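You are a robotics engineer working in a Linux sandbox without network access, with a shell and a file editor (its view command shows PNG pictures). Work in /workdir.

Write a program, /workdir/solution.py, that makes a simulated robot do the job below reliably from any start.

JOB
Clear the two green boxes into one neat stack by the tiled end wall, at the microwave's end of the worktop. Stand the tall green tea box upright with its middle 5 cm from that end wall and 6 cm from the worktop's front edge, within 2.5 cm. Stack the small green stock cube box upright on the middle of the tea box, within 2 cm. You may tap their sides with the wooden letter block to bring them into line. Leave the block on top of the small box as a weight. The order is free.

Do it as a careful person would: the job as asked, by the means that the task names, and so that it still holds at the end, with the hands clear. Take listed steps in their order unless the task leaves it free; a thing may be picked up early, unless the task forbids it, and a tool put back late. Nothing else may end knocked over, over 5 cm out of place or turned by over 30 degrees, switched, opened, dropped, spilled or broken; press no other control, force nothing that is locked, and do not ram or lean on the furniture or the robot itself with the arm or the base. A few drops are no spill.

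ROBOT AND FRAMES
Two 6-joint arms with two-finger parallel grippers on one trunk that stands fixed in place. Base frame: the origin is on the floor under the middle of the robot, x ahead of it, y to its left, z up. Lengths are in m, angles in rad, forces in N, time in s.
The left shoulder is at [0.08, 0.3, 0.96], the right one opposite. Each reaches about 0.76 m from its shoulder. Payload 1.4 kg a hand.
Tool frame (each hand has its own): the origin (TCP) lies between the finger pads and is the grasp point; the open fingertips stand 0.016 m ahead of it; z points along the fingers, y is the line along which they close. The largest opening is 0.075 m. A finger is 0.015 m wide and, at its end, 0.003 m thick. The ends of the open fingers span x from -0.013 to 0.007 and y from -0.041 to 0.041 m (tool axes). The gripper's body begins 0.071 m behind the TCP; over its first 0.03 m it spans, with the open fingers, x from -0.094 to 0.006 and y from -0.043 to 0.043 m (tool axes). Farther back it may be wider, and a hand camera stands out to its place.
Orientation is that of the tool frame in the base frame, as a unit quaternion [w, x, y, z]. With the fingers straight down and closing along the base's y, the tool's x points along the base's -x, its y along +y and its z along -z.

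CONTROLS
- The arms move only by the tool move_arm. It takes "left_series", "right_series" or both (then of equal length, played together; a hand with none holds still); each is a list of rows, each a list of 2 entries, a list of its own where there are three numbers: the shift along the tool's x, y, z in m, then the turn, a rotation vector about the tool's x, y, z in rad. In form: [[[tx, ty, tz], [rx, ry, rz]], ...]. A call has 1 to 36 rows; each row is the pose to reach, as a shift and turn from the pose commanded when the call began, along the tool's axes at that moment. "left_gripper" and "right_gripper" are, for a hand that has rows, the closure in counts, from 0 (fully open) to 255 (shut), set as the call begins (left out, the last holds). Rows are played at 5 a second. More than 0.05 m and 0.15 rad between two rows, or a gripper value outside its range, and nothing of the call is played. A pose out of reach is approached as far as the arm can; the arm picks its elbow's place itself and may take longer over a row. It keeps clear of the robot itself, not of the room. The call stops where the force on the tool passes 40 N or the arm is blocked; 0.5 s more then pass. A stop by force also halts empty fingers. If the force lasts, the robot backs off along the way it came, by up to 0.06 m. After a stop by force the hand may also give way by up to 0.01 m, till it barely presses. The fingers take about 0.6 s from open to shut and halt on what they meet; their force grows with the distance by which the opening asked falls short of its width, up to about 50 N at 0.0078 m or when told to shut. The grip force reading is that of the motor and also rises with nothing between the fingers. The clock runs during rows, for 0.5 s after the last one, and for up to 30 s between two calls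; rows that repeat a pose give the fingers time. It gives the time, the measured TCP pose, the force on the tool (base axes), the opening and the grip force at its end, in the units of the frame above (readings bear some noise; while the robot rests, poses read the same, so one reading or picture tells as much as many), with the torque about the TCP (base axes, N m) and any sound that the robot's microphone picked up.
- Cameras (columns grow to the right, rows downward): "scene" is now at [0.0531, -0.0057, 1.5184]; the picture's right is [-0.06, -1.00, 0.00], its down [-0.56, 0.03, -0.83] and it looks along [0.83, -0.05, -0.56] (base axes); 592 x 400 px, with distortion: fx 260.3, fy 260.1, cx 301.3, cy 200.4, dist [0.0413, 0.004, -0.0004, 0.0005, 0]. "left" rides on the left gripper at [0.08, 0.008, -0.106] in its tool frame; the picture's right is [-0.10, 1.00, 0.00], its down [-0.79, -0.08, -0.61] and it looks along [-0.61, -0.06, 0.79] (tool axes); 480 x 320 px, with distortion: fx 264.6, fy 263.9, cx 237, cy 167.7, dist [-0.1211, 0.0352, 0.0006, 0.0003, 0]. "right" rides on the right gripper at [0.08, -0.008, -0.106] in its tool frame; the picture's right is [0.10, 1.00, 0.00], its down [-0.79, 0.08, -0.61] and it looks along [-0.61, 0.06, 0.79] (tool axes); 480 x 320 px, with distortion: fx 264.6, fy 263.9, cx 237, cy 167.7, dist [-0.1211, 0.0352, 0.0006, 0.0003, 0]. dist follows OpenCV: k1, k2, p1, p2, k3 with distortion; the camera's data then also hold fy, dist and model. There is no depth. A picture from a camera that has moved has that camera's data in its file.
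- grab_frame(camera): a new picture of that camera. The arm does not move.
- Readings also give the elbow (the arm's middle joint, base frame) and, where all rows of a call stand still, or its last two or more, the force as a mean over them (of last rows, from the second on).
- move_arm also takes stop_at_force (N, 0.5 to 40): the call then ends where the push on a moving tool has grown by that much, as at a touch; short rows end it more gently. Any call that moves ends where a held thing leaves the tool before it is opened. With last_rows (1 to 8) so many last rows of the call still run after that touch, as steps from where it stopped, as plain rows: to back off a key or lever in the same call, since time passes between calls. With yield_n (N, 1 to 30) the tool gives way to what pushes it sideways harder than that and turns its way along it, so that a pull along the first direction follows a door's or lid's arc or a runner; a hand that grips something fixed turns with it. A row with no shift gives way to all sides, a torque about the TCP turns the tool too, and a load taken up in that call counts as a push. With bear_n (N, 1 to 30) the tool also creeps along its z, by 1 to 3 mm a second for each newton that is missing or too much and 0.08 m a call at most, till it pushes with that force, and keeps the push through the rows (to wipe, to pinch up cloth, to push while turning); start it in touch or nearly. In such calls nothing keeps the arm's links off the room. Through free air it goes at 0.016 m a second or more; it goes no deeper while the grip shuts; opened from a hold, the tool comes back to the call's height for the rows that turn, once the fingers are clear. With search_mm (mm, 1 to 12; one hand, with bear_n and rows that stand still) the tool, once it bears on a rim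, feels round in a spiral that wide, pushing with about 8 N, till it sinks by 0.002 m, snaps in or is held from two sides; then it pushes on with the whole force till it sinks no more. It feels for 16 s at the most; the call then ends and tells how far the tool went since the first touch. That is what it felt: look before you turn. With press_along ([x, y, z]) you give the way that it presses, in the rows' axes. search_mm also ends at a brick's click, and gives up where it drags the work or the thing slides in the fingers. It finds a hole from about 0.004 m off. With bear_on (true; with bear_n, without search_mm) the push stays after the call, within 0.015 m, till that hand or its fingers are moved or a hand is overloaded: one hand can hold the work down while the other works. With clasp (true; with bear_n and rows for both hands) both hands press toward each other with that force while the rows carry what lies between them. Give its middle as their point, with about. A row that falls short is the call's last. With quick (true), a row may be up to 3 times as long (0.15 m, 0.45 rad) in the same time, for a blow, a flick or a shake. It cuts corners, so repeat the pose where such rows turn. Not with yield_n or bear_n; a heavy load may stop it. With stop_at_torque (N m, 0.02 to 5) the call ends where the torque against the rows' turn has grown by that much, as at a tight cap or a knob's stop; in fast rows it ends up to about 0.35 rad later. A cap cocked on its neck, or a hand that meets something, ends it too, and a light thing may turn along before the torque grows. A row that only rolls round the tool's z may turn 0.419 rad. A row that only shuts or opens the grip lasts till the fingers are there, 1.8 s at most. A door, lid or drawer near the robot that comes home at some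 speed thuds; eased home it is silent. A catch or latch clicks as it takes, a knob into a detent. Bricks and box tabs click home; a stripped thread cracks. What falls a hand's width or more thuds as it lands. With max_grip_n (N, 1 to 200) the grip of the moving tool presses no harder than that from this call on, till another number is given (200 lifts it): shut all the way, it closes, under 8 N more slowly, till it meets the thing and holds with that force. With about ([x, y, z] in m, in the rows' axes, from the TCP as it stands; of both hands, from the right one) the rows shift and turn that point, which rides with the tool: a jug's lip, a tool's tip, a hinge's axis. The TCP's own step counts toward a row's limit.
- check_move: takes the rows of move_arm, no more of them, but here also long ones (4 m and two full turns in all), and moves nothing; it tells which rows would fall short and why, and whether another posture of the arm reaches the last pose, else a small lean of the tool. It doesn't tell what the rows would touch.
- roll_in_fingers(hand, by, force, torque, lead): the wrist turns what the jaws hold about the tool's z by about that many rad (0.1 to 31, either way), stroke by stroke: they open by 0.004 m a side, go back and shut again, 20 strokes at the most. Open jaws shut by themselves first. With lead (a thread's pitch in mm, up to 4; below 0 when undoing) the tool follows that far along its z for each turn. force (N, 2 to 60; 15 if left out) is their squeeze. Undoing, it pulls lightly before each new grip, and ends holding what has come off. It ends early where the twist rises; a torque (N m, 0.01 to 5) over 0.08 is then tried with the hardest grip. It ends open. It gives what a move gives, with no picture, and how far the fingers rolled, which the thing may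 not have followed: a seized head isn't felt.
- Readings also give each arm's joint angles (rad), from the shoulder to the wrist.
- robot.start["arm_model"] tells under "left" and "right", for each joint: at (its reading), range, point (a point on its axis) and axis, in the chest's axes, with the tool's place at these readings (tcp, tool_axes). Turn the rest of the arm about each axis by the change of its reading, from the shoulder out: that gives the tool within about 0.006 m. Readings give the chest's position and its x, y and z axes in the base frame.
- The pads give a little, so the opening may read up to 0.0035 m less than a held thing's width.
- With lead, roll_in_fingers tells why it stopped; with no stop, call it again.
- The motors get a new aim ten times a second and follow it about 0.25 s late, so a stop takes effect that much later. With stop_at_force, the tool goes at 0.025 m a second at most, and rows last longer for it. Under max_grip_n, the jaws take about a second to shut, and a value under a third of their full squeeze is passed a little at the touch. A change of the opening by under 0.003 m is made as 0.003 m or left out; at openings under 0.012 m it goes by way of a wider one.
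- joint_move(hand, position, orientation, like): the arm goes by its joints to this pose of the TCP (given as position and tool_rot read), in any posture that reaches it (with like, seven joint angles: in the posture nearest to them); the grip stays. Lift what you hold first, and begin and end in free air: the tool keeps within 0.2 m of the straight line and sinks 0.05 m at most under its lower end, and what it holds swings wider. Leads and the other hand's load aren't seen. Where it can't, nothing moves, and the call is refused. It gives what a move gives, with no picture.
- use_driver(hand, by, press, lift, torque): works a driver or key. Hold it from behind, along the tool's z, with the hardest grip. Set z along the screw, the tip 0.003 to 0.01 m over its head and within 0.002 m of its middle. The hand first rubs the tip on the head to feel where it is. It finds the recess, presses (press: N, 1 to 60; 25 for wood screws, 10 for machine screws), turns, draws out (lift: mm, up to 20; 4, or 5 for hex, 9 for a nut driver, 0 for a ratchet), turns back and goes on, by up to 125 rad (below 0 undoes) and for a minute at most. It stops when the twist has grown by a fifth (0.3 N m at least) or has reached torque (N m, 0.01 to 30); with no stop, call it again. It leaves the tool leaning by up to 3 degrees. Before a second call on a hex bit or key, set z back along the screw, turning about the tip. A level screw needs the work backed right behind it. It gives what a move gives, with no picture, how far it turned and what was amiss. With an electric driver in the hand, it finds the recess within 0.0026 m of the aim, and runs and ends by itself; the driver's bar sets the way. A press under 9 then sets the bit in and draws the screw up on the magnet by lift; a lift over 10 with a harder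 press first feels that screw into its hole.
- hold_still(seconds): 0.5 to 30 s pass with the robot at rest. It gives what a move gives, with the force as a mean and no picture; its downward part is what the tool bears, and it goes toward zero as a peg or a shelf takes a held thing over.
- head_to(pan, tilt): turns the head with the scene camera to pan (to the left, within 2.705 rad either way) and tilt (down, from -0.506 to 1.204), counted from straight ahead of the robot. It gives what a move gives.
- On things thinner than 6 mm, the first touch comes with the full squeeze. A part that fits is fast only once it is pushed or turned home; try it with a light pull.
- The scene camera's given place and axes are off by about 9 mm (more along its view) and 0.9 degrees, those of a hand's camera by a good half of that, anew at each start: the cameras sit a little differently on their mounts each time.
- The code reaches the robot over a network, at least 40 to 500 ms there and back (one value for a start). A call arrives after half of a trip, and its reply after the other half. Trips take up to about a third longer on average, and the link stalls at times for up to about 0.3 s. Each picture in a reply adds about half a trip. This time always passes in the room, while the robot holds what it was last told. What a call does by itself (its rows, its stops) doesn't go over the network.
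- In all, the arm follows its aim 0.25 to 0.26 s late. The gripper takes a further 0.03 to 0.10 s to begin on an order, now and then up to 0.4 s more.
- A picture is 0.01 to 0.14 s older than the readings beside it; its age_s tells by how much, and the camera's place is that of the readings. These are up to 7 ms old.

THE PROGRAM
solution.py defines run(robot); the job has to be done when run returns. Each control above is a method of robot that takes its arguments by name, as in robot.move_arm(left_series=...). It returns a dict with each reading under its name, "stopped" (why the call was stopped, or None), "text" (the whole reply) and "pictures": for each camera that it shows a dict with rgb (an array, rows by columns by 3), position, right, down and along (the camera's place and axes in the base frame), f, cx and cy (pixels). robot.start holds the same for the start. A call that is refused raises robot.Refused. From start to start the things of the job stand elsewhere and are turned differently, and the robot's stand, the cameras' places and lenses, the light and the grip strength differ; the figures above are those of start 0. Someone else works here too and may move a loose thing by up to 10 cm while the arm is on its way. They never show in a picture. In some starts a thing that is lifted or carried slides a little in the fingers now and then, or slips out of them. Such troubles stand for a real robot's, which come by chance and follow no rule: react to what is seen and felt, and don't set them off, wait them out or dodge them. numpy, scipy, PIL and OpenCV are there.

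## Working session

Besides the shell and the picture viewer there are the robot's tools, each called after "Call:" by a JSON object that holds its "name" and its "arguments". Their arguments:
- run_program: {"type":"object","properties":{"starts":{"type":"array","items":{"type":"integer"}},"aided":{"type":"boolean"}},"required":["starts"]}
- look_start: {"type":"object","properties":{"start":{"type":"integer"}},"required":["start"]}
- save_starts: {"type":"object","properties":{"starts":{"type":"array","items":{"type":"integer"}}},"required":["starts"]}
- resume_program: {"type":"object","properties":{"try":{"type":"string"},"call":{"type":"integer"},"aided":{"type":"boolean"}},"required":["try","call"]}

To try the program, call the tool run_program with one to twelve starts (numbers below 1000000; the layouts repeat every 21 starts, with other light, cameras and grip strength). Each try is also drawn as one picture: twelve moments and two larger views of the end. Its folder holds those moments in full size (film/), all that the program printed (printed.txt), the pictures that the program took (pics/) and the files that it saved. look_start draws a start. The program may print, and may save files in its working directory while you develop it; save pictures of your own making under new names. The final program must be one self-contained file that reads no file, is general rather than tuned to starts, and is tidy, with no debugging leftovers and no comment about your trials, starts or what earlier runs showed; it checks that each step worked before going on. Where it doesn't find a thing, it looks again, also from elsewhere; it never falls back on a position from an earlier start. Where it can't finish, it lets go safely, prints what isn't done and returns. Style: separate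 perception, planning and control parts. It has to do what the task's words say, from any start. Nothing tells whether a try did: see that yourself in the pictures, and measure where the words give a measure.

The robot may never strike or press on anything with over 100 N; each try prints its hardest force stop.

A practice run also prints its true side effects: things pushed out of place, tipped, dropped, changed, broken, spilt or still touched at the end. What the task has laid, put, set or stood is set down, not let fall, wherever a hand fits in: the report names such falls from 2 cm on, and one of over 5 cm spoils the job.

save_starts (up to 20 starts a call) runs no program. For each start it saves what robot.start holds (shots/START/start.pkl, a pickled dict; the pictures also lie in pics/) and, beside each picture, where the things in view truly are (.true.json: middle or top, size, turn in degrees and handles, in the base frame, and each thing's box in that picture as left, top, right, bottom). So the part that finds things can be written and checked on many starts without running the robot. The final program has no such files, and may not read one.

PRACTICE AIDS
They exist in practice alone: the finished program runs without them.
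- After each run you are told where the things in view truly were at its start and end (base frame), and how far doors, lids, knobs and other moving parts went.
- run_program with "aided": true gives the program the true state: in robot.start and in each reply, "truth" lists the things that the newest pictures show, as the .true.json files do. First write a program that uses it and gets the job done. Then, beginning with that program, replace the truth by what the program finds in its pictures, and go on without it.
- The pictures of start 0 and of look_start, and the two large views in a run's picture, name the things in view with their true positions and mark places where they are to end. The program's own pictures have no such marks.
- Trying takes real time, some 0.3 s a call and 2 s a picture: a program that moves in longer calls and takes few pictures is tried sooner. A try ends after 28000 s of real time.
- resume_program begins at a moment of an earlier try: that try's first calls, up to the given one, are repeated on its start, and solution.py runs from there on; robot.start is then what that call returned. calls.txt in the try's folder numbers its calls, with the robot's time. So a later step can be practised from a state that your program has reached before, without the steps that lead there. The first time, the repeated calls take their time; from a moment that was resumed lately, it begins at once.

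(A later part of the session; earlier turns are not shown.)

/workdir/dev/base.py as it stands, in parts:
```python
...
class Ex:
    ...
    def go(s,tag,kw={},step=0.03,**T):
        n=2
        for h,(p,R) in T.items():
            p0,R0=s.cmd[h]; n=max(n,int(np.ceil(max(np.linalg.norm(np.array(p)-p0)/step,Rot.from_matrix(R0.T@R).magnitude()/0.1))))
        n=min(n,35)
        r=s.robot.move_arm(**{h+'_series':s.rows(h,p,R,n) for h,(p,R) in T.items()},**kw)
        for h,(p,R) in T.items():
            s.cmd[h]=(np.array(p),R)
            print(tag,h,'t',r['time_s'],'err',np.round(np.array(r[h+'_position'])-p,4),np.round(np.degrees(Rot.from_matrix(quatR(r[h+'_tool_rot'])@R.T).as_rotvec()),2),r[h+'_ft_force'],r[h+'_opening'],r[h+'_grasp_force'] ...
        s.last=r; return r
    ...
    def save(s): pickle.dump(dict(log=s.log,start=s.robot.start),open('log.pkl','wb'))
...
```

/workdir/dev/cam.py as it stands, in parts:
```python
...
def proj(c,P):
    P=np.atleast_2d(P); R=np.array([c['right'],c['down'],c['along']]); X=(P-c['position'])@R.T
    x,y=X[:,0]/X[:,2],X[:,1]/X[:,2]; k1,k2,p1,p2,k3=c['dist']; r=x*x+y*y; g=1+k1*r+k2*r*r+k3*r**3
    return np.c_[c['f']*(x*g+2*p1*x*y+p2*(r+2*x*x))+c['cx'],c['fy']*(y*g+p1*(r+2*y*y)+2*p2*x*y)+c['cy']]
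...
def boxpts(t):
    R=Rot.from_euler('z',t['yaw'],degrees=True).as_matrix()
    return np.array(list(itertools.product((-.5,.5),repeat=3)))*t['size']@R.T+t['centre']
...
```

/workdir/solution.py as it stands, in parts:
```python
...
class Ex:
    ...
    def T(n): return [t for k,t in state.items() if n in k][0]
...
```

View /tmp/s.png

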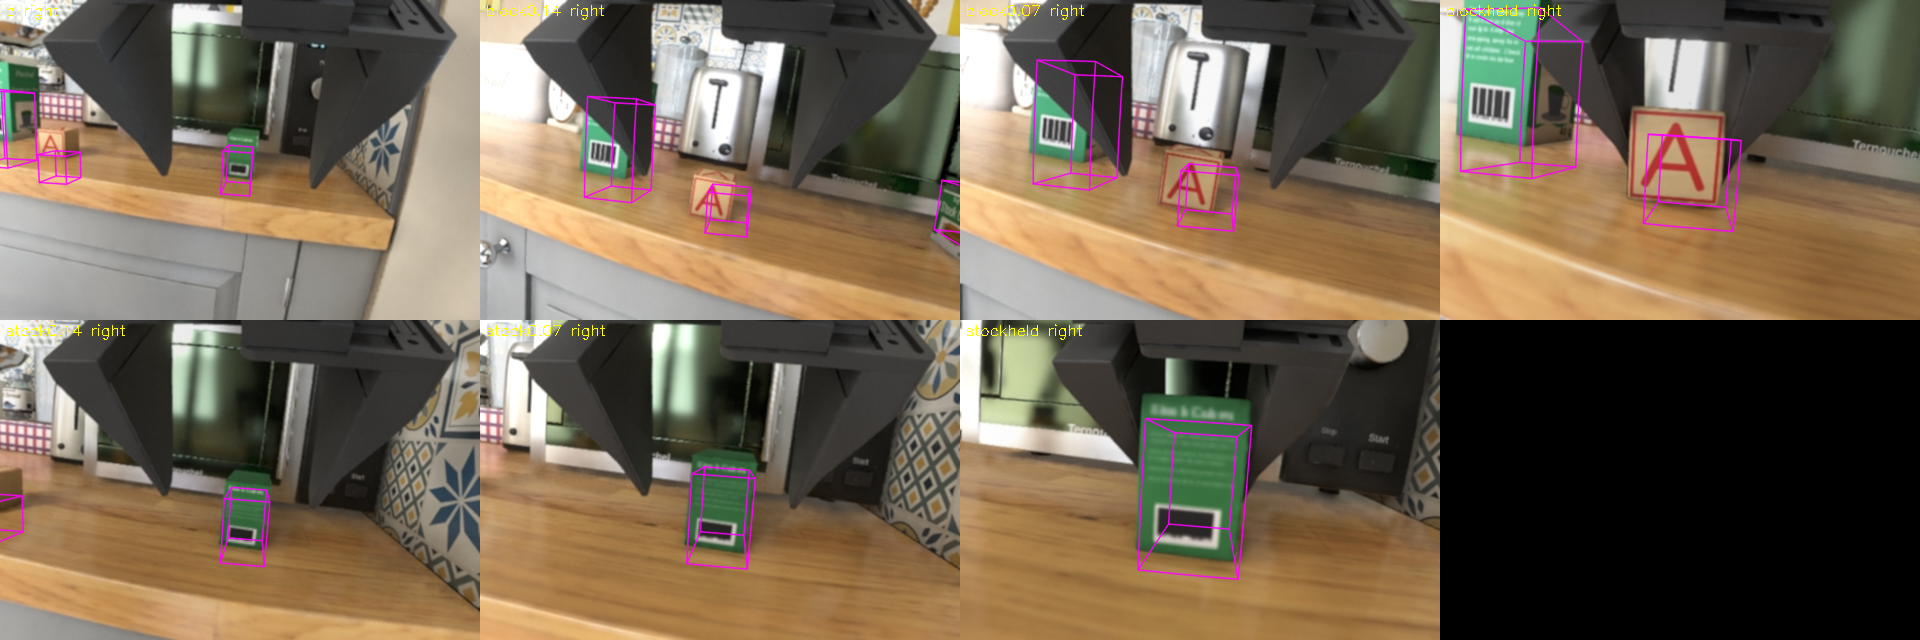

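View /tmp/s2.png

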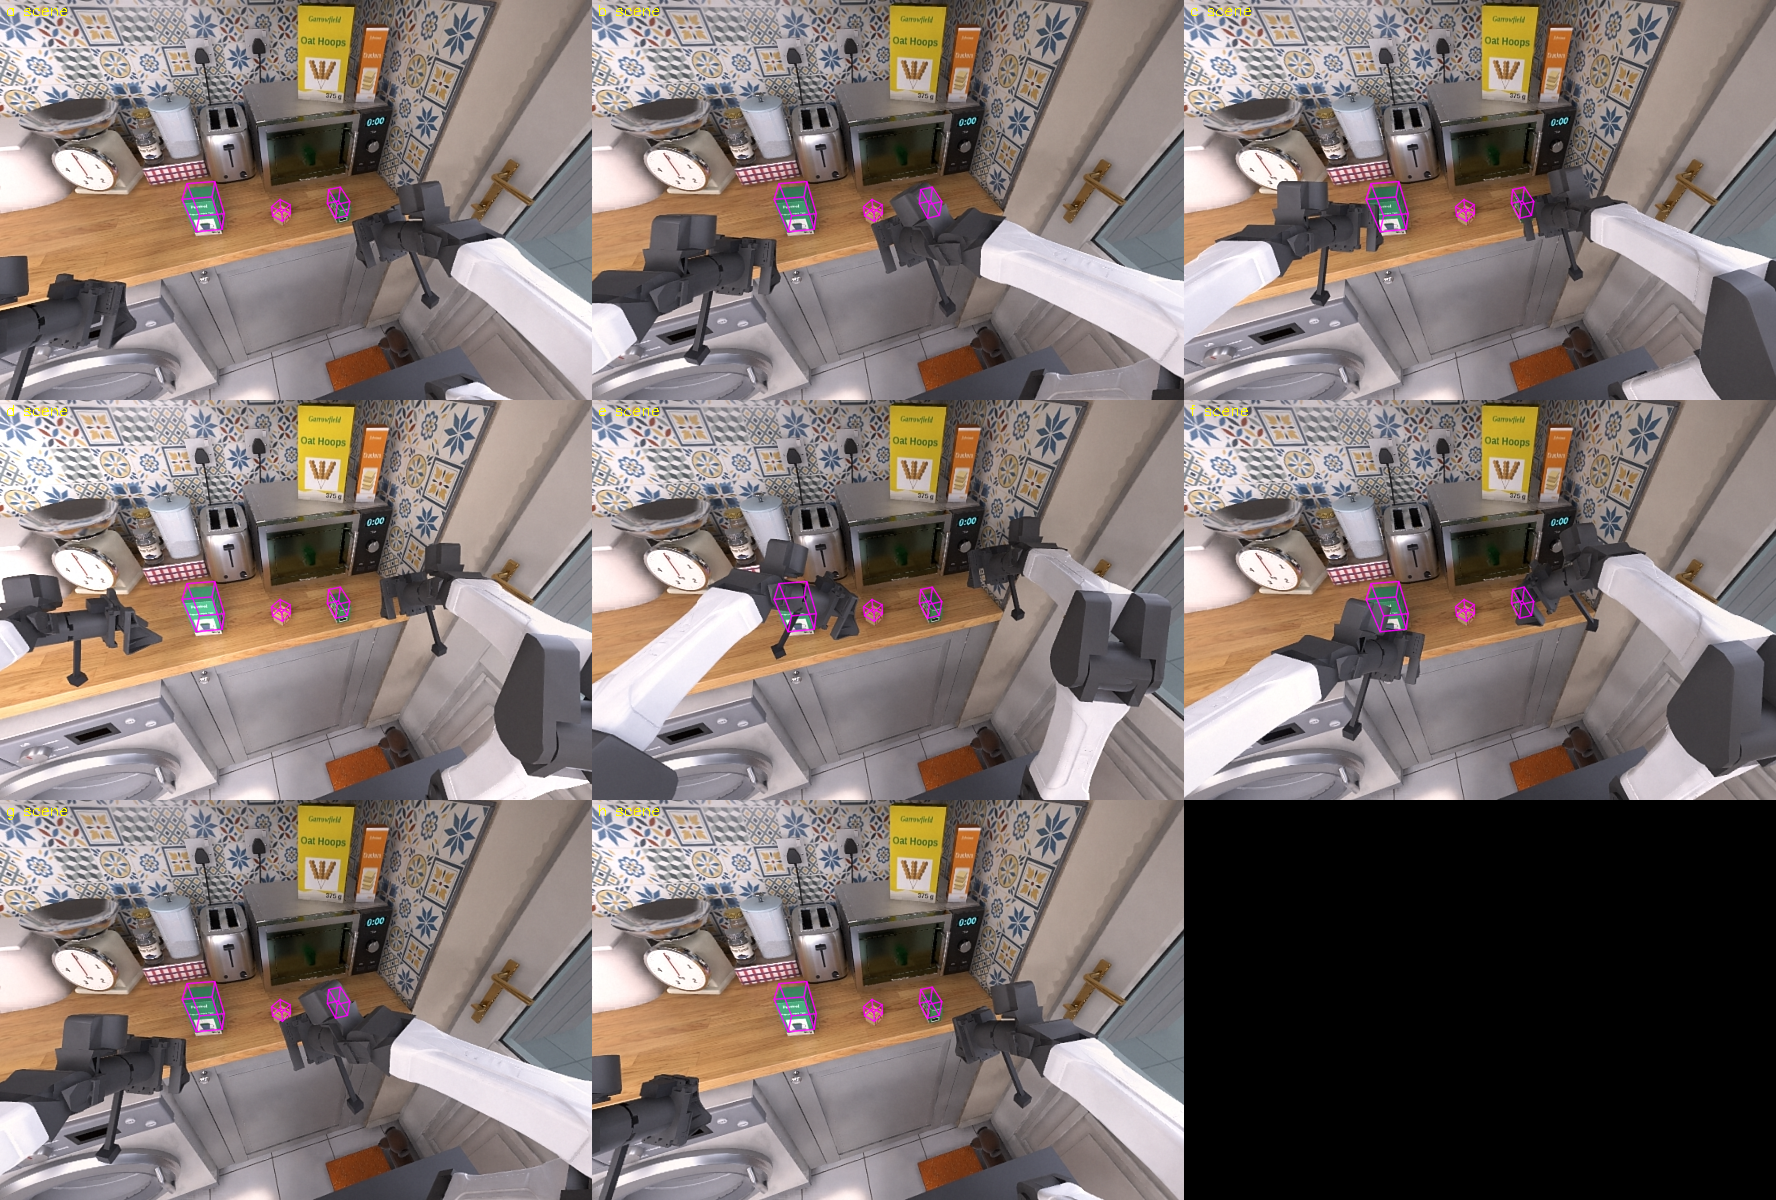

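View /tmp/s3.png

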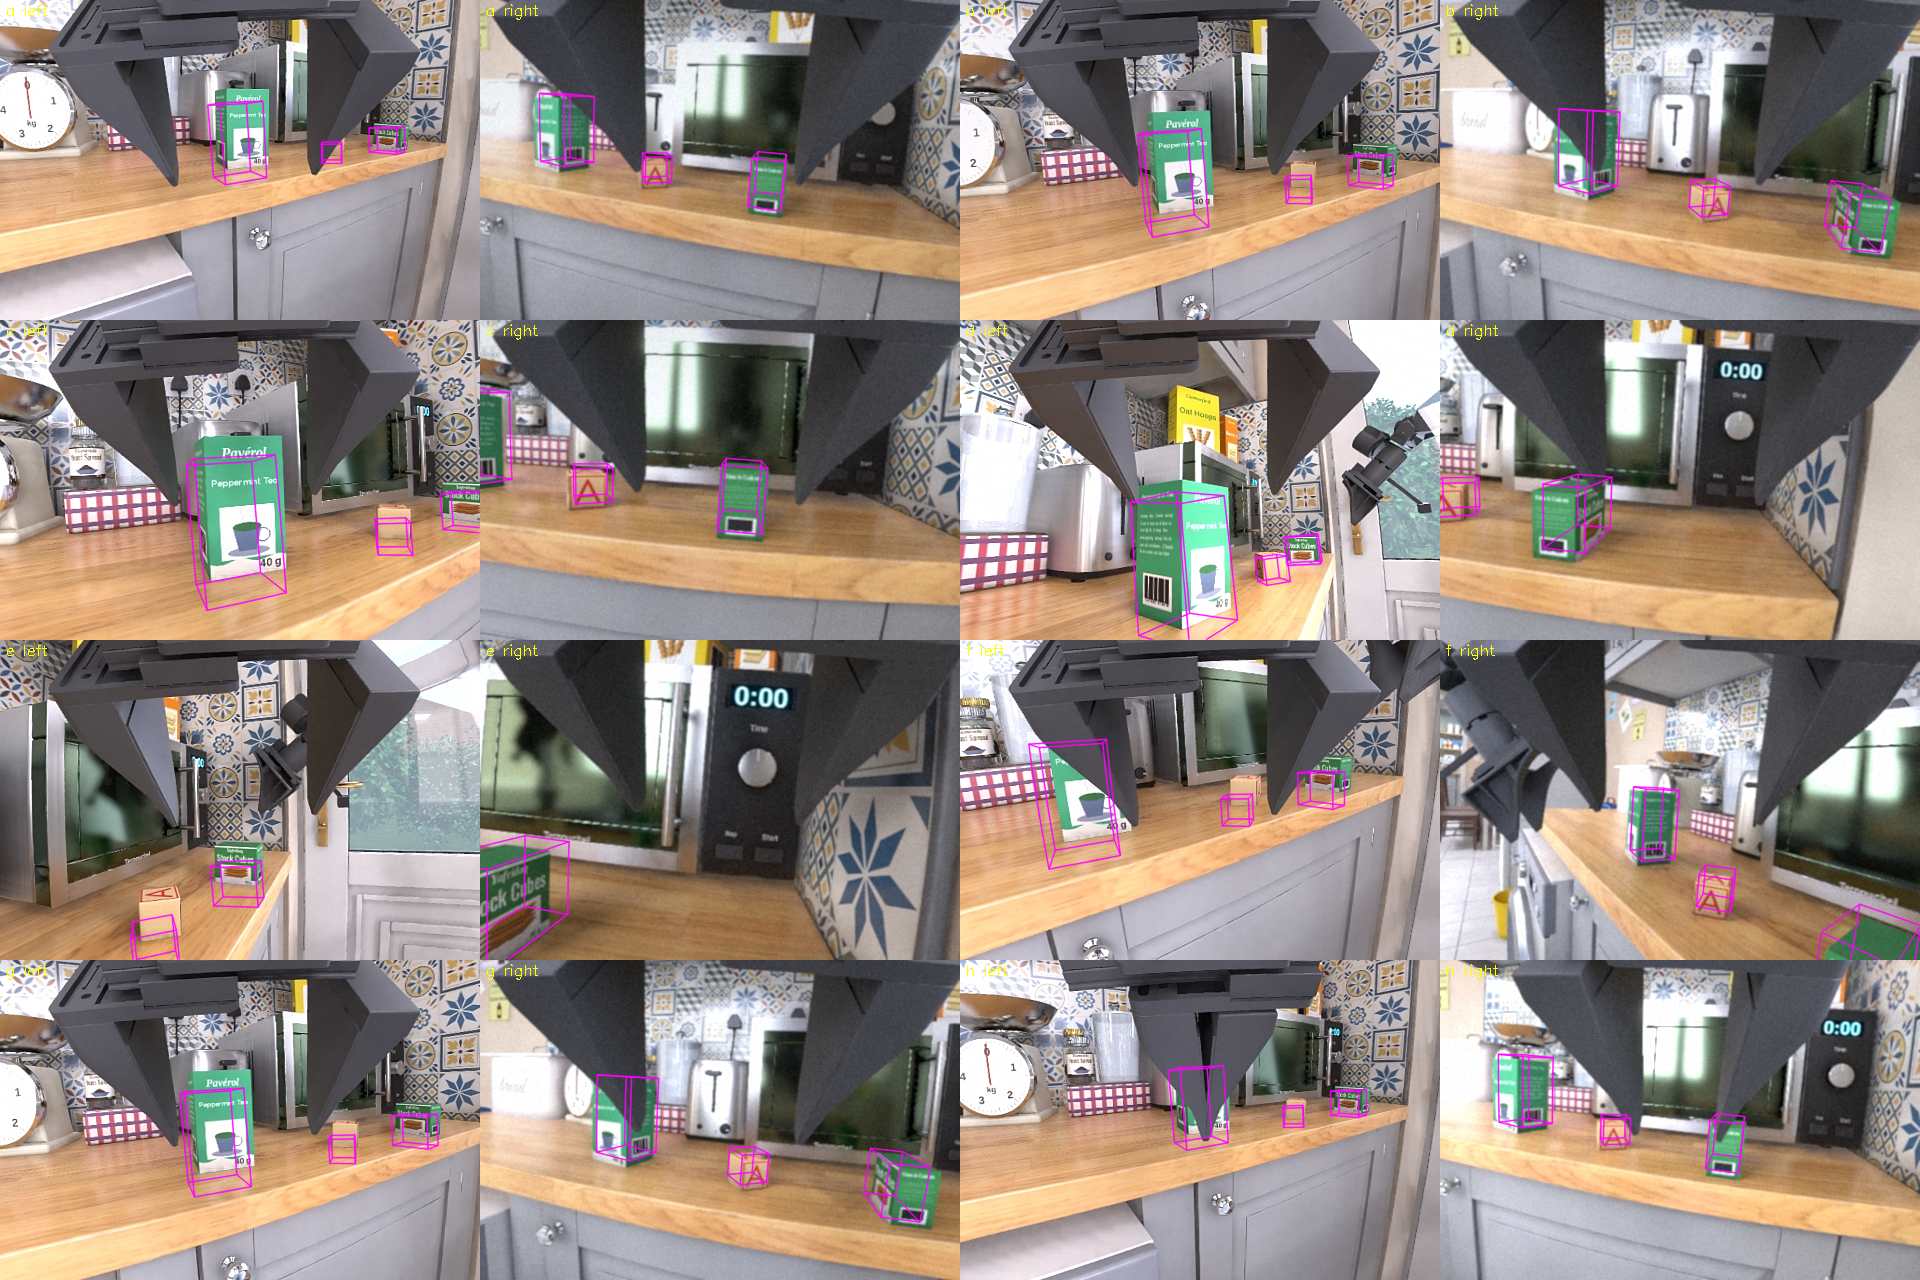

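```bash
cd /workdir; cat > dev/data.py <<'E'
import pickle,glob,json,sys,numpy as np
sys.path.insert(0,'/workdir/dev')
KEY={'box of peppermint tea':'tea','box of stock cubes':'stock','letter block a':'block'}
def shots():
    for i in range(40):
        s=pickle.load(open(f'/workdir/shots/{i}/start.pkl','rb')); T={}
        for c in('scene','left','right'):
            for t in json.load(open(f'/workdir/shots/{i}/pics/000_{c}.true.json'))['things']: T[KEY.get(t['name'],t['name'])]=t
        yield i,s,T
def runs(pat='/workdir/runs/00[57]_*'):
    for r in sorted(glob.glob(pat)):
        d=pickle.load(open(r+'/log.pkl','rb')); T={}
        for t in d['start'].get('truth',[]): T[KEY.get(t['name'],t['name'])]=t
        for l in d['log']:
            for t in l['truth']: T[KEY.get(t['name'],t['name'])]=t
            l['T']=dict(T)
        yield r.split('/')[-1],d
E
cat > /tmp/z.py <<'E'
import sys; sys.path.insert(0,'/workdir/dev')
from data import *; from cam import *
from PIL import Image
for name,cams,out,N in(('block',('left','right'),'/tmp/s.png',150),('stock',('left','right'),'/tmp/s2.png',150)):
    ims=[]
    for r,d in runs():
        for l in d['log']:
            if l['cam'] in cams and name in l['T']:
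                P=boxpts(l['T'][name]); c=l['pic']
                X=(P-c['position'])@np.array([c['right'],c['down'],c['along']]).T
                if (X[:,2]<.03).any() or (np.abs(X[:,0]/X[:,2])>.9).any(): continue
                u=proj(c,P); m=u.mean(0); s=np.ptp(u,axis=0).max()*1.0+22
                if s<50: continue
                k=N/(2*s)*1.3
                M=np.array([[-k,0,N/2+k*m[0]],[0,-k,N/2+k*m[1]]])
                ims.append(cv2.warpAffine(c['rgb'],M,(N,N),flags=cv2.INTER_CUBIC))
    n=12
    while len(ims)%n: ims.append(ims[0]*0)
    Image.fromarray(np.vstack([np.hstack(ims[i:i+n]) for i in range(0,len(ims),n)])).save(out)
E
python /tmp/z.py
```

```text
(no output)
```

View /tmp/s.png

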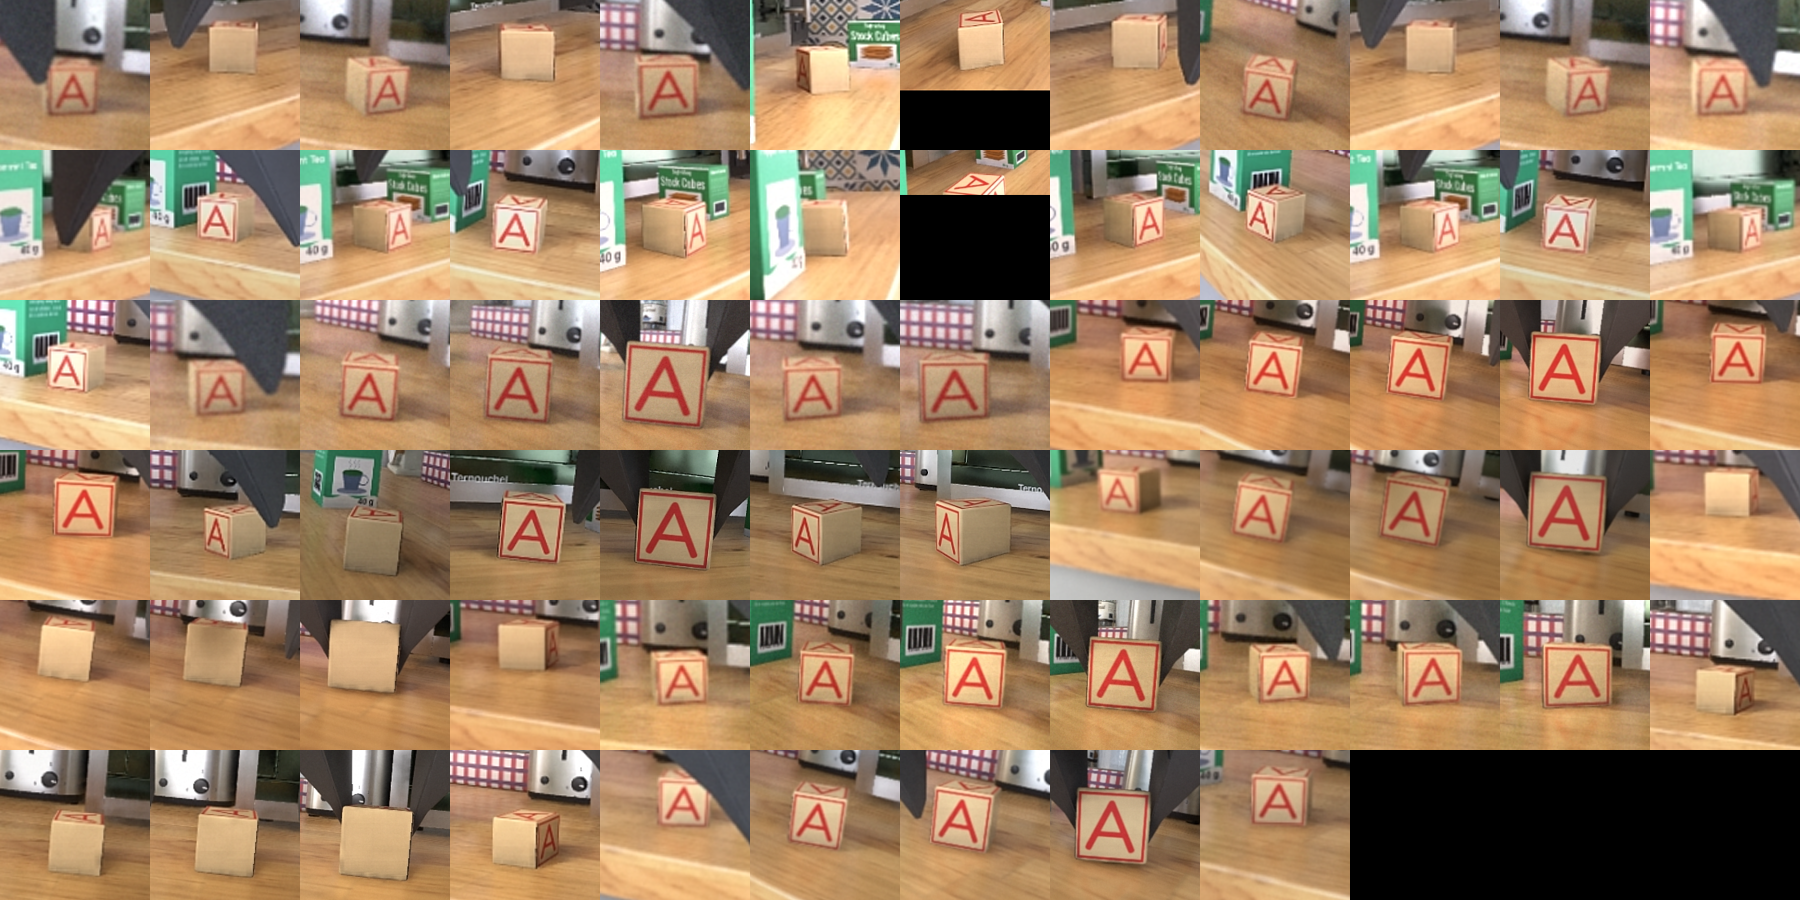

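View /tmp/s2.png

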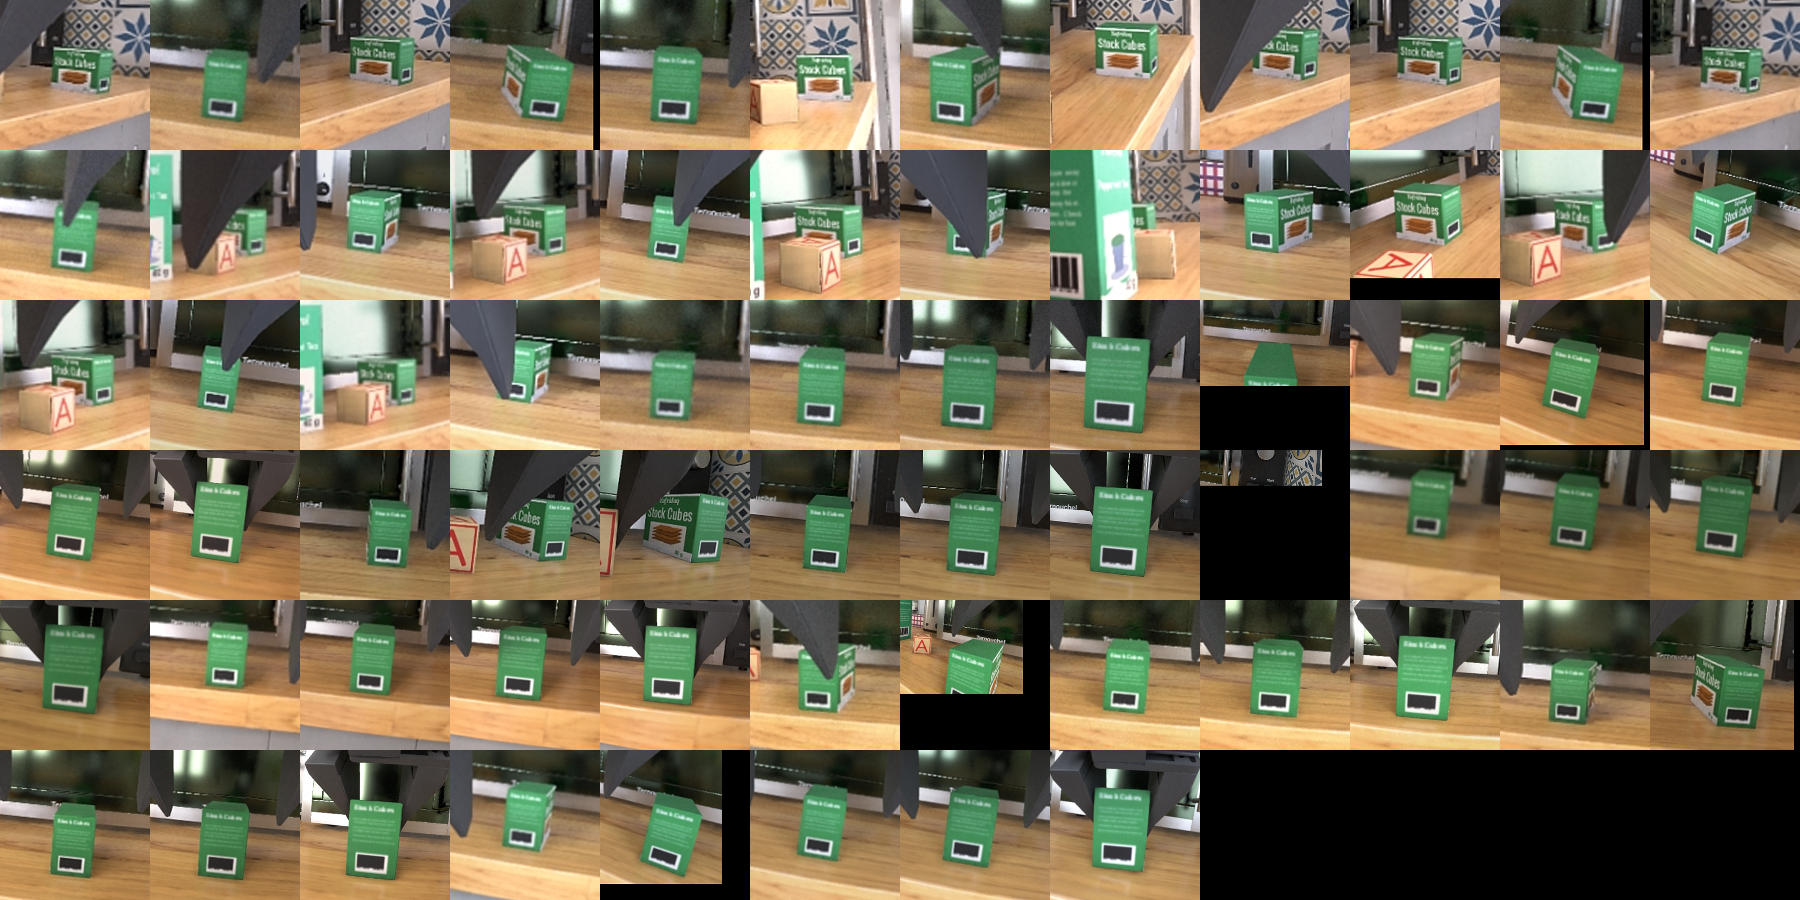

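```bash
cd /workdir; cat > /tmp/z.py <<'E'
import sys; sys.path.insert(0,'/workdir/dev')
from data import *; from cam import *
from PIL import Image
np.set_printoptions(linewidth=200,precision=2,suppress=True)
def samp(c,P):
    u=proj(c,P).astype(np.float32); return cv2.remap(c['rgb'],u[None,:,0],u[None,:,1],cv2.INTER_LINEAR)[0].astype(float)
ims=[]
for i,s,T in shots():
    c=s['pictures']['scene']; e=T['door']['centre'][0]-.228; w=T['door']['centre'][1]-.274
    g=np.mgrid[e+.03:e+.2:.01,-.2:.2:.01].reshape(2,-1).T
    wood=np.median(samp(c,np.c_[g,np.full(len(g),.91)]),0)
    r=np.random.RandomState(0).uniform(-.3,.3,(50,3))
    tea=np.median(samp(c,np.array(T['tea']['centre'])+r*[.06,.06,0]+[0,0,.065]),0)
    st=np.median(samp(c,np.array(T['stock']['centre'])+r*[.06,.03,0]+[0,0,.03]),0) if 'stock' in T else wood*0
    mw=np.median(samp(c,np.array(T['door']['centre'])+r*[0,.3,.2]),0)
    f=lambda v:np.log((v[[1,2]]+15)/(v[0]+15))
    if i<24: print(i,wood,f(wood),'tea',tea,f(tea),'st',st,f(st),'mw',mw,f(mw))
    row=[]
    for n in('block',):
        m=proj(c,T[n]['centre'])[0]; k=4; N=150
        ims.append(cv2.warpAffine(c['rgb'],np.array([[k,0,N/2-k*m[0]],[0,k,N/2-k*m[1]]]),(N,N),flags=cv2.INTER_CUBIC))
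n=10
Image.fromarray(np.vstack([np.hstack(ims[i:i+n]) for i in range(0,len(ims),n)])).save('/tmp/s.png')
E
python /tmp/z.py
```

```text
0 [171. 128.  83.] [-0.26 -0.64] tea [ 71. 142. 104.] [0.6  0.32] st [66.  96.5 63. ] [ 0.32 -0.04] mw [43.  40.5 20.5] [-0.04 -0.49]
1 [179. 135.  80.] [-0.26 -0.71] tea [ 69. 145.  97.] [0.64 0.29] st [254.  242.  233.5] [-0.05 -0.08] mw [46.5 42.  21. ] [-0.08 -0.54]
2 [154. 124.  81.] [-0.2  -0.57] tea [ 59.5 142.  106. ] [0.75 0.48] st [0. 0. 0.] [0. 0.] mw [36.  38.  22.5] [ 0.04 -0.31]
3 [171.5 130.   75. ] [-0.25 -0.73] tea [ 68. 148.  97.] [0.67 0.3 ] st [64. 60. 53.] [-0.05 -0.15] mw [43.  40.  17.5] [-0.05 -0.58]
4 [165.5 130.   84. ] [-0.22 -0.6 ] tea [ 62. 141. 104.] [0.71 0.44] st [201.  199.5 202. ] [-0.01  0.  ] mw [45.  46.5 24. ] [ 0.02 -0.43]
5 [179. 126.  75.] [-0.32 -0.77] tea [ 57.5 120.   81. ] [0.62 0.28] st [79.5 74.  73. ] [-0.06 -0.07] mw [48. 40. 15.] [-0.14 -0.74]
6 [171.  132.5  83. ] [-0.23 -0.64] tea [ 65. 142. 101.] [0.67 0.37] st [ 62.  119.   73.5] [0.55 0.14] mw [35.5 40.5 19.5] [ 0.09 -0.38]
7 [243. 189. 118.] [-0.23 -0.66] tea [ 94. 208. 148.] [0.72 0.4 ] st [ 81.5 154.5  95. ] [0.56 0.13] mw [65.  62.  35.5] [-0.04 -0.46]
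8 [158.5 124.   81. ] [-0.22 -0.59] tea [ 62. 143. 107.] [0.72 0.46] st [ 54. 107.  69.] [0.57 0.2 ] mw [38.  36.5 17. ] [-0.03 -0.5 ]
9 [176. 139.  91.] [-0.22 -0.59] tea [ 67. 153. 114.] [0.72 0.45] st [ 65. 125.  83.] [0.56 0.2 ] mw [50.5 48.  26. ] [-0.04 -0.47]
10 [137. 124.  86.] [-0.09 -0.41] tea [ 51. 131. 102.] [0.79 0.57] st [63. 95. 66.] [0.34 0.04] mw [45.  47.5 28. ] [ 0.04 -0.33]
11 [165.5 134.   88. ] [-0.19 -0.56] tea [ 67. 156. 115.] [0.73 0.46] st [61. 61. 60.] [ 0.   -0.01] mw [36.  38.  22.5] [ 0.04 -0.31]
12 [163. 128.  85.] [-0.22 -0.58] tea [ 58. 139. 103.] [0.75 0.48] st [0. 0. 0.] [0. 0.] mw [52.5 48.  23.5] [-0.07 -0.56]
13 [196. 145.  90.] [-0.28 -0.7 ] tea [ 68.5 148.  105. ] [0.67 0.36] st [ 57. 111.  68.] [0.56 0.14] mw [49.  44.5 20. ] [-0.07 -0.6 ]
14 [200. 154. 101.] [-0.24 -0.62] tea [ 70.5 159.  119. ] [0.71 0.45] st [0. 0. 0.] [0. 0.] mw [54.  53.5 28.5] [-0.01 -0.46]
15 [160.  123.   80.5] [-0.24 -0.61] tea [ 61. 140. 103.] [0.71 0.44] st [ 56.  109.   71.5] [0.56 0.2 ] mw [52.5 47.5 24. ] [-0.08 -0.55]
16 [168. 129.  80.] [-0.24 -0.66] tea [ 66. 139.  99.] [0.64 0.34] st [65.  69.  44.5] [ 0.05 -0.3 ] mw [30.5 28.  13. ] [-0.06 -0.49]
17 [162. 118.  70.] [-0.29 -0.73] tea [ 55.5 123.   83. ] [0.67 0.33] st [62. 64. 56.] [ 0.03 -0.08] mw [43.5 37.  16.5] [-0.12 -0.62]
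18 [182. 140.  87.] [-0.24 -0.66] tea [ 75.  153.5 110. ] [0.63 0.33] st [ 87.5 113.5  70. ] [ 0.23 -0.19] mw [51. 45. 21.] [-0.1  -0.61]
19 [196. 156. 100.] [-0.21 -0.61] tea [ 79. 176. 131.] [0.71 0.44] st [70. 70. 71.] [0.   0.01] mw [48.5 51.  26.5] [ 0.04 -0.43]
20 [170. 139.  88.] [-0.18 -0.59] tea [ 67. 158. 113.] [0.75 0.45] st [0. 0. 0.] [0. 0.] mw [46.5 50.  23. ] [ 0.06 -0.48]
21 [161.  123.5  79. ] [-0.24 -0.63] tea [ 60. 139. 101.] [0.72 0.44] st [57.  77.5 59.5] [0.25 0.03] mw [44. 36. 16.] [-0.15 -0.64]
22 [177. 138.  93.] [-0.23 -0.58] tea [ 66.  151.5 115.5] [0.72 0.48] st [235. 235. 244.] [0.   0.04] mw [41. 40. 20.] [-0.02 -0.47]
23 [195. 156. 104.] [-0.21 -0.57] tea [ 75. 172. 133.] [0.73 0.5 ] st [0. 0. 0.] [0. 0.] mw [57. 52. 27.] [-0.07 -0.54]
```

View /tmp/s.png

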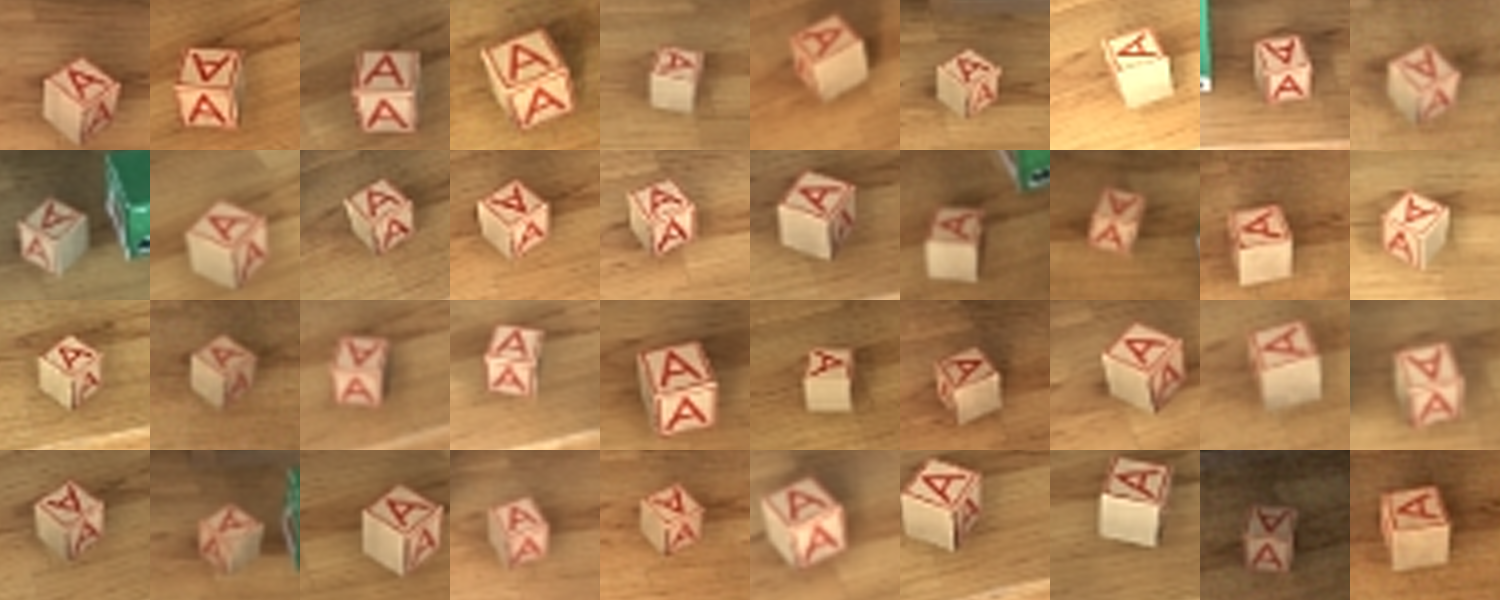

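```bash
cd /workdir; cat > /tmp/z.py <<'E'
import sys; sys.path.insert(0,'/workdir/dev')
from data import *; from cam import *
from PIL import Image
R=dict(runs('/workdir/runs/005_*'))
ims=[]
for r,cam in(('005_start0','left'),('005_start8','right')):
    row=[]
    for l in R[r]['log']:
        if l['cam']==cam and l['tag'] in 'ah':
            print(r,cam,l['tag'],l['read'][cam+'_opening'])
            im=(255*(l['pic']['rgb'][100:]/255.)**.55).astype(np.uint8); im=cv2.resize(im,None,fx=2,fy=2,interpolation=cv2.INTER_CUBIC)
            for x in range(0,480,40): cv2.putText(im,str(x),(2*x,10),0,.35,(255,0,0)); cv2.line(im,(2*x,0),(2*x,439),(255,0,0),1) if 0 else cv2.line(im,(2*x,430),(2*x,439),(255,0,0),1)
            for y in range(120,320,40): cv2.putText(im,str(y),(0,2*(y-100)),0,.35,(255,0,0))
            row.append(im)
    ims.append(np.hstack(row))
Image.fromarray(np.vstack(ims)).save('/tmp/s.png')
E
python /tmp/z.py; ls runs/006_start37 runs/006_start37/pics | head -40
```

```text
005_start0 left a 0.075
005_start0 left h 0.0
005_start8 right a 0.0752
005_start8 right h 0.0368
runs/006_start37:
calls.txt
film
film.png
log.pkl
pics
printed.txt
solution.py

runs/006_start37/pics:
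000_left.json
000_left.png
000_right.json
000_right.png
000_scene.json
000_scene.png
006_scene.json
006_scene.png
007_left.json
007_left.png
009_scene.json
009_scene.png
010_left.json
010_left.png
013_scene.json
013_scene.png
014_left.json
014_left.png
016_scene.json
016_scene.png
017_left.json
017_left.png
019_scene.json
019_scene.png
020_left.json
020_left.png
022_scene.json
022_scene.png
023_left.json
023_left.png
```

View /tmp/s.png

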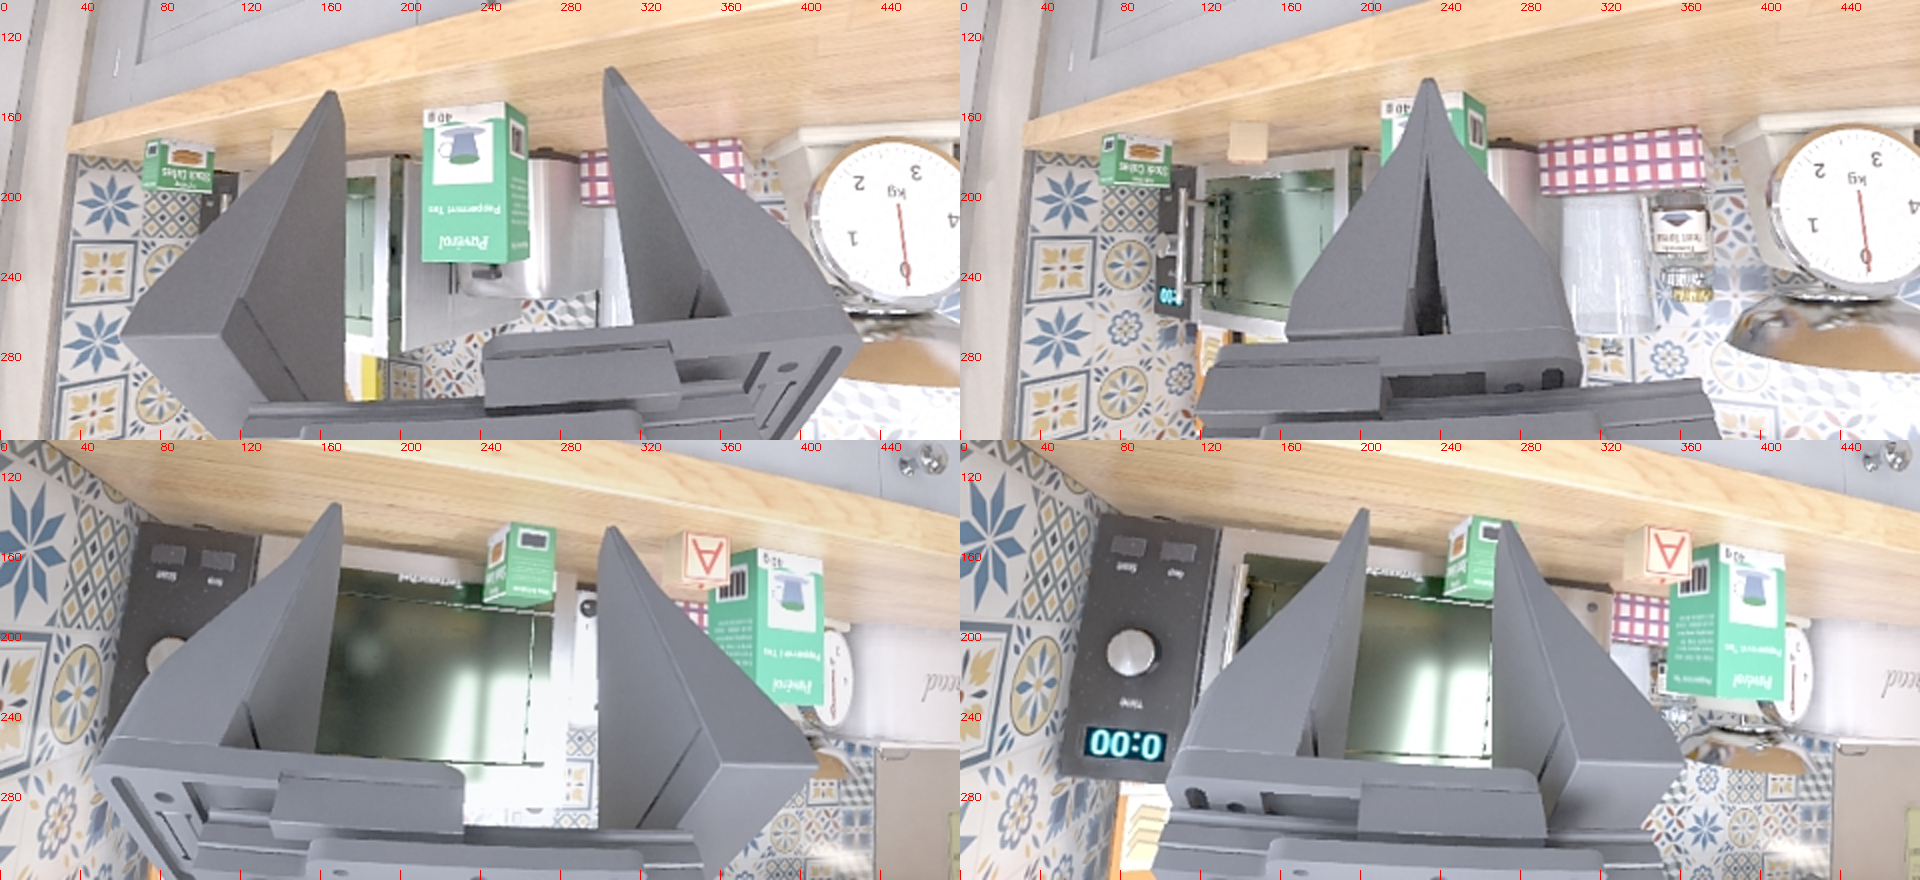

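```bash
cd /workdir; cat > dev/outline.py <<'E'
import sys; sys.path.insert(0,'/workdir/dev')
from data import *; from cam import *
from PIL import Image
from scipy.optimize import least_squares
np.set_printoptions(linewidth=200,precision=4,suppress=True)
def quatR(q): return Rot.from_quat([q[1],q[2],q[3],q[0]]).as_matrix()
def rays(c,u):
    K=np.array([[c['f'],0,c['cx']],[0,c['fy'],c['cy']],[0,0,1]])
    n=cv2.undistortPointsIter(np.array(u,float)[:,None],K,np.array(c['dist'],float),None,None,(3,50,1e-9))[:,0]
    return np.c_[n,np.ones(len(n))]
O=[];ims=[]
for i,s,T in shots():
  for h in('left','right'):
    c=s['pictures'][h]; g=cv2.GaussianBlur(c['rgb'].astype(np.float32).mean(2),(0,0),.6)
    R=quatR(s[h+'_tool_rot']); C=R.T@np.array([c['right'],c['down'],c['along']]).T; p=R.T@(np.array(c['position'])-s[h+'_position'])
    d=np.median(g[225:245,130:150]); b=np.median(g[120:200,200:280])
    k=4; G=cv2.resize(g,None,fx=k,fy=k,interpolation=cv2.INTER_CUBIC)
    m=(G<(d+b)/2).astype(np.uint8); m[:100*k]=0; m[238*k:]=0
    m=cv2.morphologyEx(m,cv2.MORPH_OPEN,np.ones((7,7)))
    cs=sorted(cv2.findContours(m,cv2.RETR_EXTERNAL,cv2.CHAIN_APPROX_NONE)[0],key=cv2.contourArea)[-2:]
    if len(cs)<2: continue
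    cs=sorted([(x[:,0]+.5)/k-.5 for x in cs],key=lambda x:x[:,0].mean())
    tips=np.array([x[x[:,1]<x[:,1].min()+1].mean(0)-[0,.3] for x in cs])
    if not(120<tips[1,0]-tips[0,0]<175 and abs(abs(tips[1,1]-tips[0,1])-13)<6 and max(cv2.contourArea(x.astype(np.float32)) for x in cs)<7000): continue
    O.append((h,c,C,p,cs,tips))
print(len(O),O[0][2],O[0][3],O[1][3])
# tips: x offset so that mean mount shift is ~0
def shift(o,tip):
    h,c,C,p,cs,tips=o; r=rays(c,tips)
    P=np.array([[tip[0],-tip[1],tip[2]],[tip[0],tip[1],tip[2]]])
    def f(v):
        Cc=C@Rot.from_rotvec([0,0,v[3]]).as_matrix(); X=(P-p-v[:3])@Cc
        return (X[:,:2]/X[:,2:]-r[:,:2]).ravel()
    return least_squares(f,np.zeros(4)).x
tip=[-.003,.039,.016]
S=np.array([shift(o,tip) for o in O]); print('mean',S.mean(0),'sd',S.std(0), 'camframe sd',np.array([s[:3]@o[2] for s,o in zip(S,O)]).std(0))
for h in('left','right'): print(h,np.array([s for s,o in zip(S,O) if o[0]==h]).mean(0))
import matplotlib
E
sed -i '$d' dev/outline.py; cat >> dev/outline.py <<'E'
img=np.full((900,1800,3),255,np.uint8)
A={0:[],1:[]}
for o,v in zip(O,S):
    h,c,C,p,cs,tips=o; Cc=C@Rot.from_rotvec([0,0,v[3]]).as_matrix(); p=p+v[:3]
    for f,x in enumerate(cs):
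        x=x[x[:,1]<236]; sg=-1 if f==0 else 1
        top=np.argmin(x[:,1]); r=rays(c,x)@Cc.T
        # split by side of the line tip -> middle of base
        base=x[x[:,1]>234].mean(0); n=np.array([-(base-tips[f])[1],(base-tips[f])[0]]); side=((x-tips[f])@n)*sg<0
        t=(0.0-p[0])/r[:,0]; P=p+t[:,None]*r
        A[0]+=list(np.c_[P[side,2],sg*P[side,1]])
        t=(sg*.0375-p[1])/r[:,1]; P=p+t[:,None]*r
        A[1]+=list(np.c_[P[~side,2],P[~side,0],np.full((~side).sum(),f+2*(h=='left')),x[~side,1]-tips[f][1]])
a=np.array(A[0]);
print('outer edge on plane x=0: z, y')
for z in np.arange(.018,-.06,-.004):
    m=abs(a[:,0]-z)<.001
    if m.any(): print(round(z,3),np.percentile(a[m,1],[25,50,75]))
a=np.array(A[1]); print('inner edge on plane y=.0375: rows below tip, (z,x) per finger')
for v in(3,6,10,15,20,30,40,55,70,85):
    print(v,*[np.median(a[(abs(a[:,3]-v)<1)&(a[:,2]==k),:2],0) for k in range(4)])
E
python dev/outline.py
```

```text
24 [[ 0.0994 -0.7872 -0.6086]
 [ 0.9951  0.0787  0.0607]
 [ 0.0003 -0.6115  0.7912]] [ 0.0807 -0.008  -0.1049] [ 0.0805  0.0072 -0.106 ]
mean [-0.0089  0.0015  0.0002 -0.0044] sd [0.0046 0.003  0.0056 0.0077] camframe sd [0.0032 0.0026 0.0067]
left [-0.0057  0.0004 -0.0027 -0.0057]
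right [-0.0095  0.0017  0.0008 -0.0041]
outer edge on plane x=0: z, y
0.01 [0.0381 0.0384 0.0387]
0.006 [0.0391 0.0393 0.0394]
0.002 [0.0398 0.0399 0.0401]
-0.002 [0.0404 0.0406 0.0408]
-0.006 [0.0411 0.0413 0.0415]
-0.01 [0.0418 0.042  0.0422]
-0.014 [0.0425 0.0428 0.043 ]
-0.018 [0.0439 0.0442 0.0446]
-0.022 [0.0455 0.0458 0.0462]
-0.026 [0.0471 0.0475 0.0479]
-0.03 [0.0488 0.0492 0.0497]
-0.034 [0.0505 0.0509 0.0514]
-0.038 [0.0523 0.0529 0.0607]
-0.042 [0.054  0.0546 0.0599]
-0.046 [0.0552 0.0558 0.0563]
-0.05 [0.0567 0.0572 0.0577]
-0.054 [0.0573 0.0577 0.0583]
-0.058 [0.0574 0.0575 0.0579]
inner edge on plane y=.0375: rows below tip, (z,x) per finger
3 [ 0.0172 -0.0054] [ 0.0157 -0.0049] [ 0.0162 -0.0053] [ 0.0162 -0.0049]
6 [ 0.0172 -0.0074] [ 0.0157 -0.0069] [ 0.0165 -0.0076] [ 0.0168 -0.0073]
10 [ 0.0172 -0.01  ] [ 0.0157 -0.0096] [ 0.0168 -0.0106] [ 0.0175 -0.0102]
15 [ 0.0171 -0.0133] [ 0.0154 -0.0128] [ 0.0153 -0.0133] [ 0.0162 -0.0132]
20 [ 0.0161 -0.0158] [ 0.0136 -0.015 ] [ 0.014  -0.0158] [ 0.0144 -0.0151]
30 [ 0.0118 -0.0198] [ 0.0091 -0.0188] [ 0.0091 -0.0195] [ 0.0106 -0.0204]
40 [ 0.0077 -0.0237] [ 0.0048 -0.0226] [ 0.0046 -0.0233] [ 0.0057 -0.0228]
55 [ 0.0014 -0.0289] [-0.0019 -0.0278] [-0.0019 -0.0289] [-0.0009 -0.0282]
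70 [-0.0058 -0.0334] [-0.0088 -0.0324] [ 0.0024 -0.046 ] [-0.0078 -0.033 ]
85 [-0.0127 -0.0376] [-0.0154 -0.037 ] [-0.0149 -0.0392] [-0.0151 -0.0371]
```

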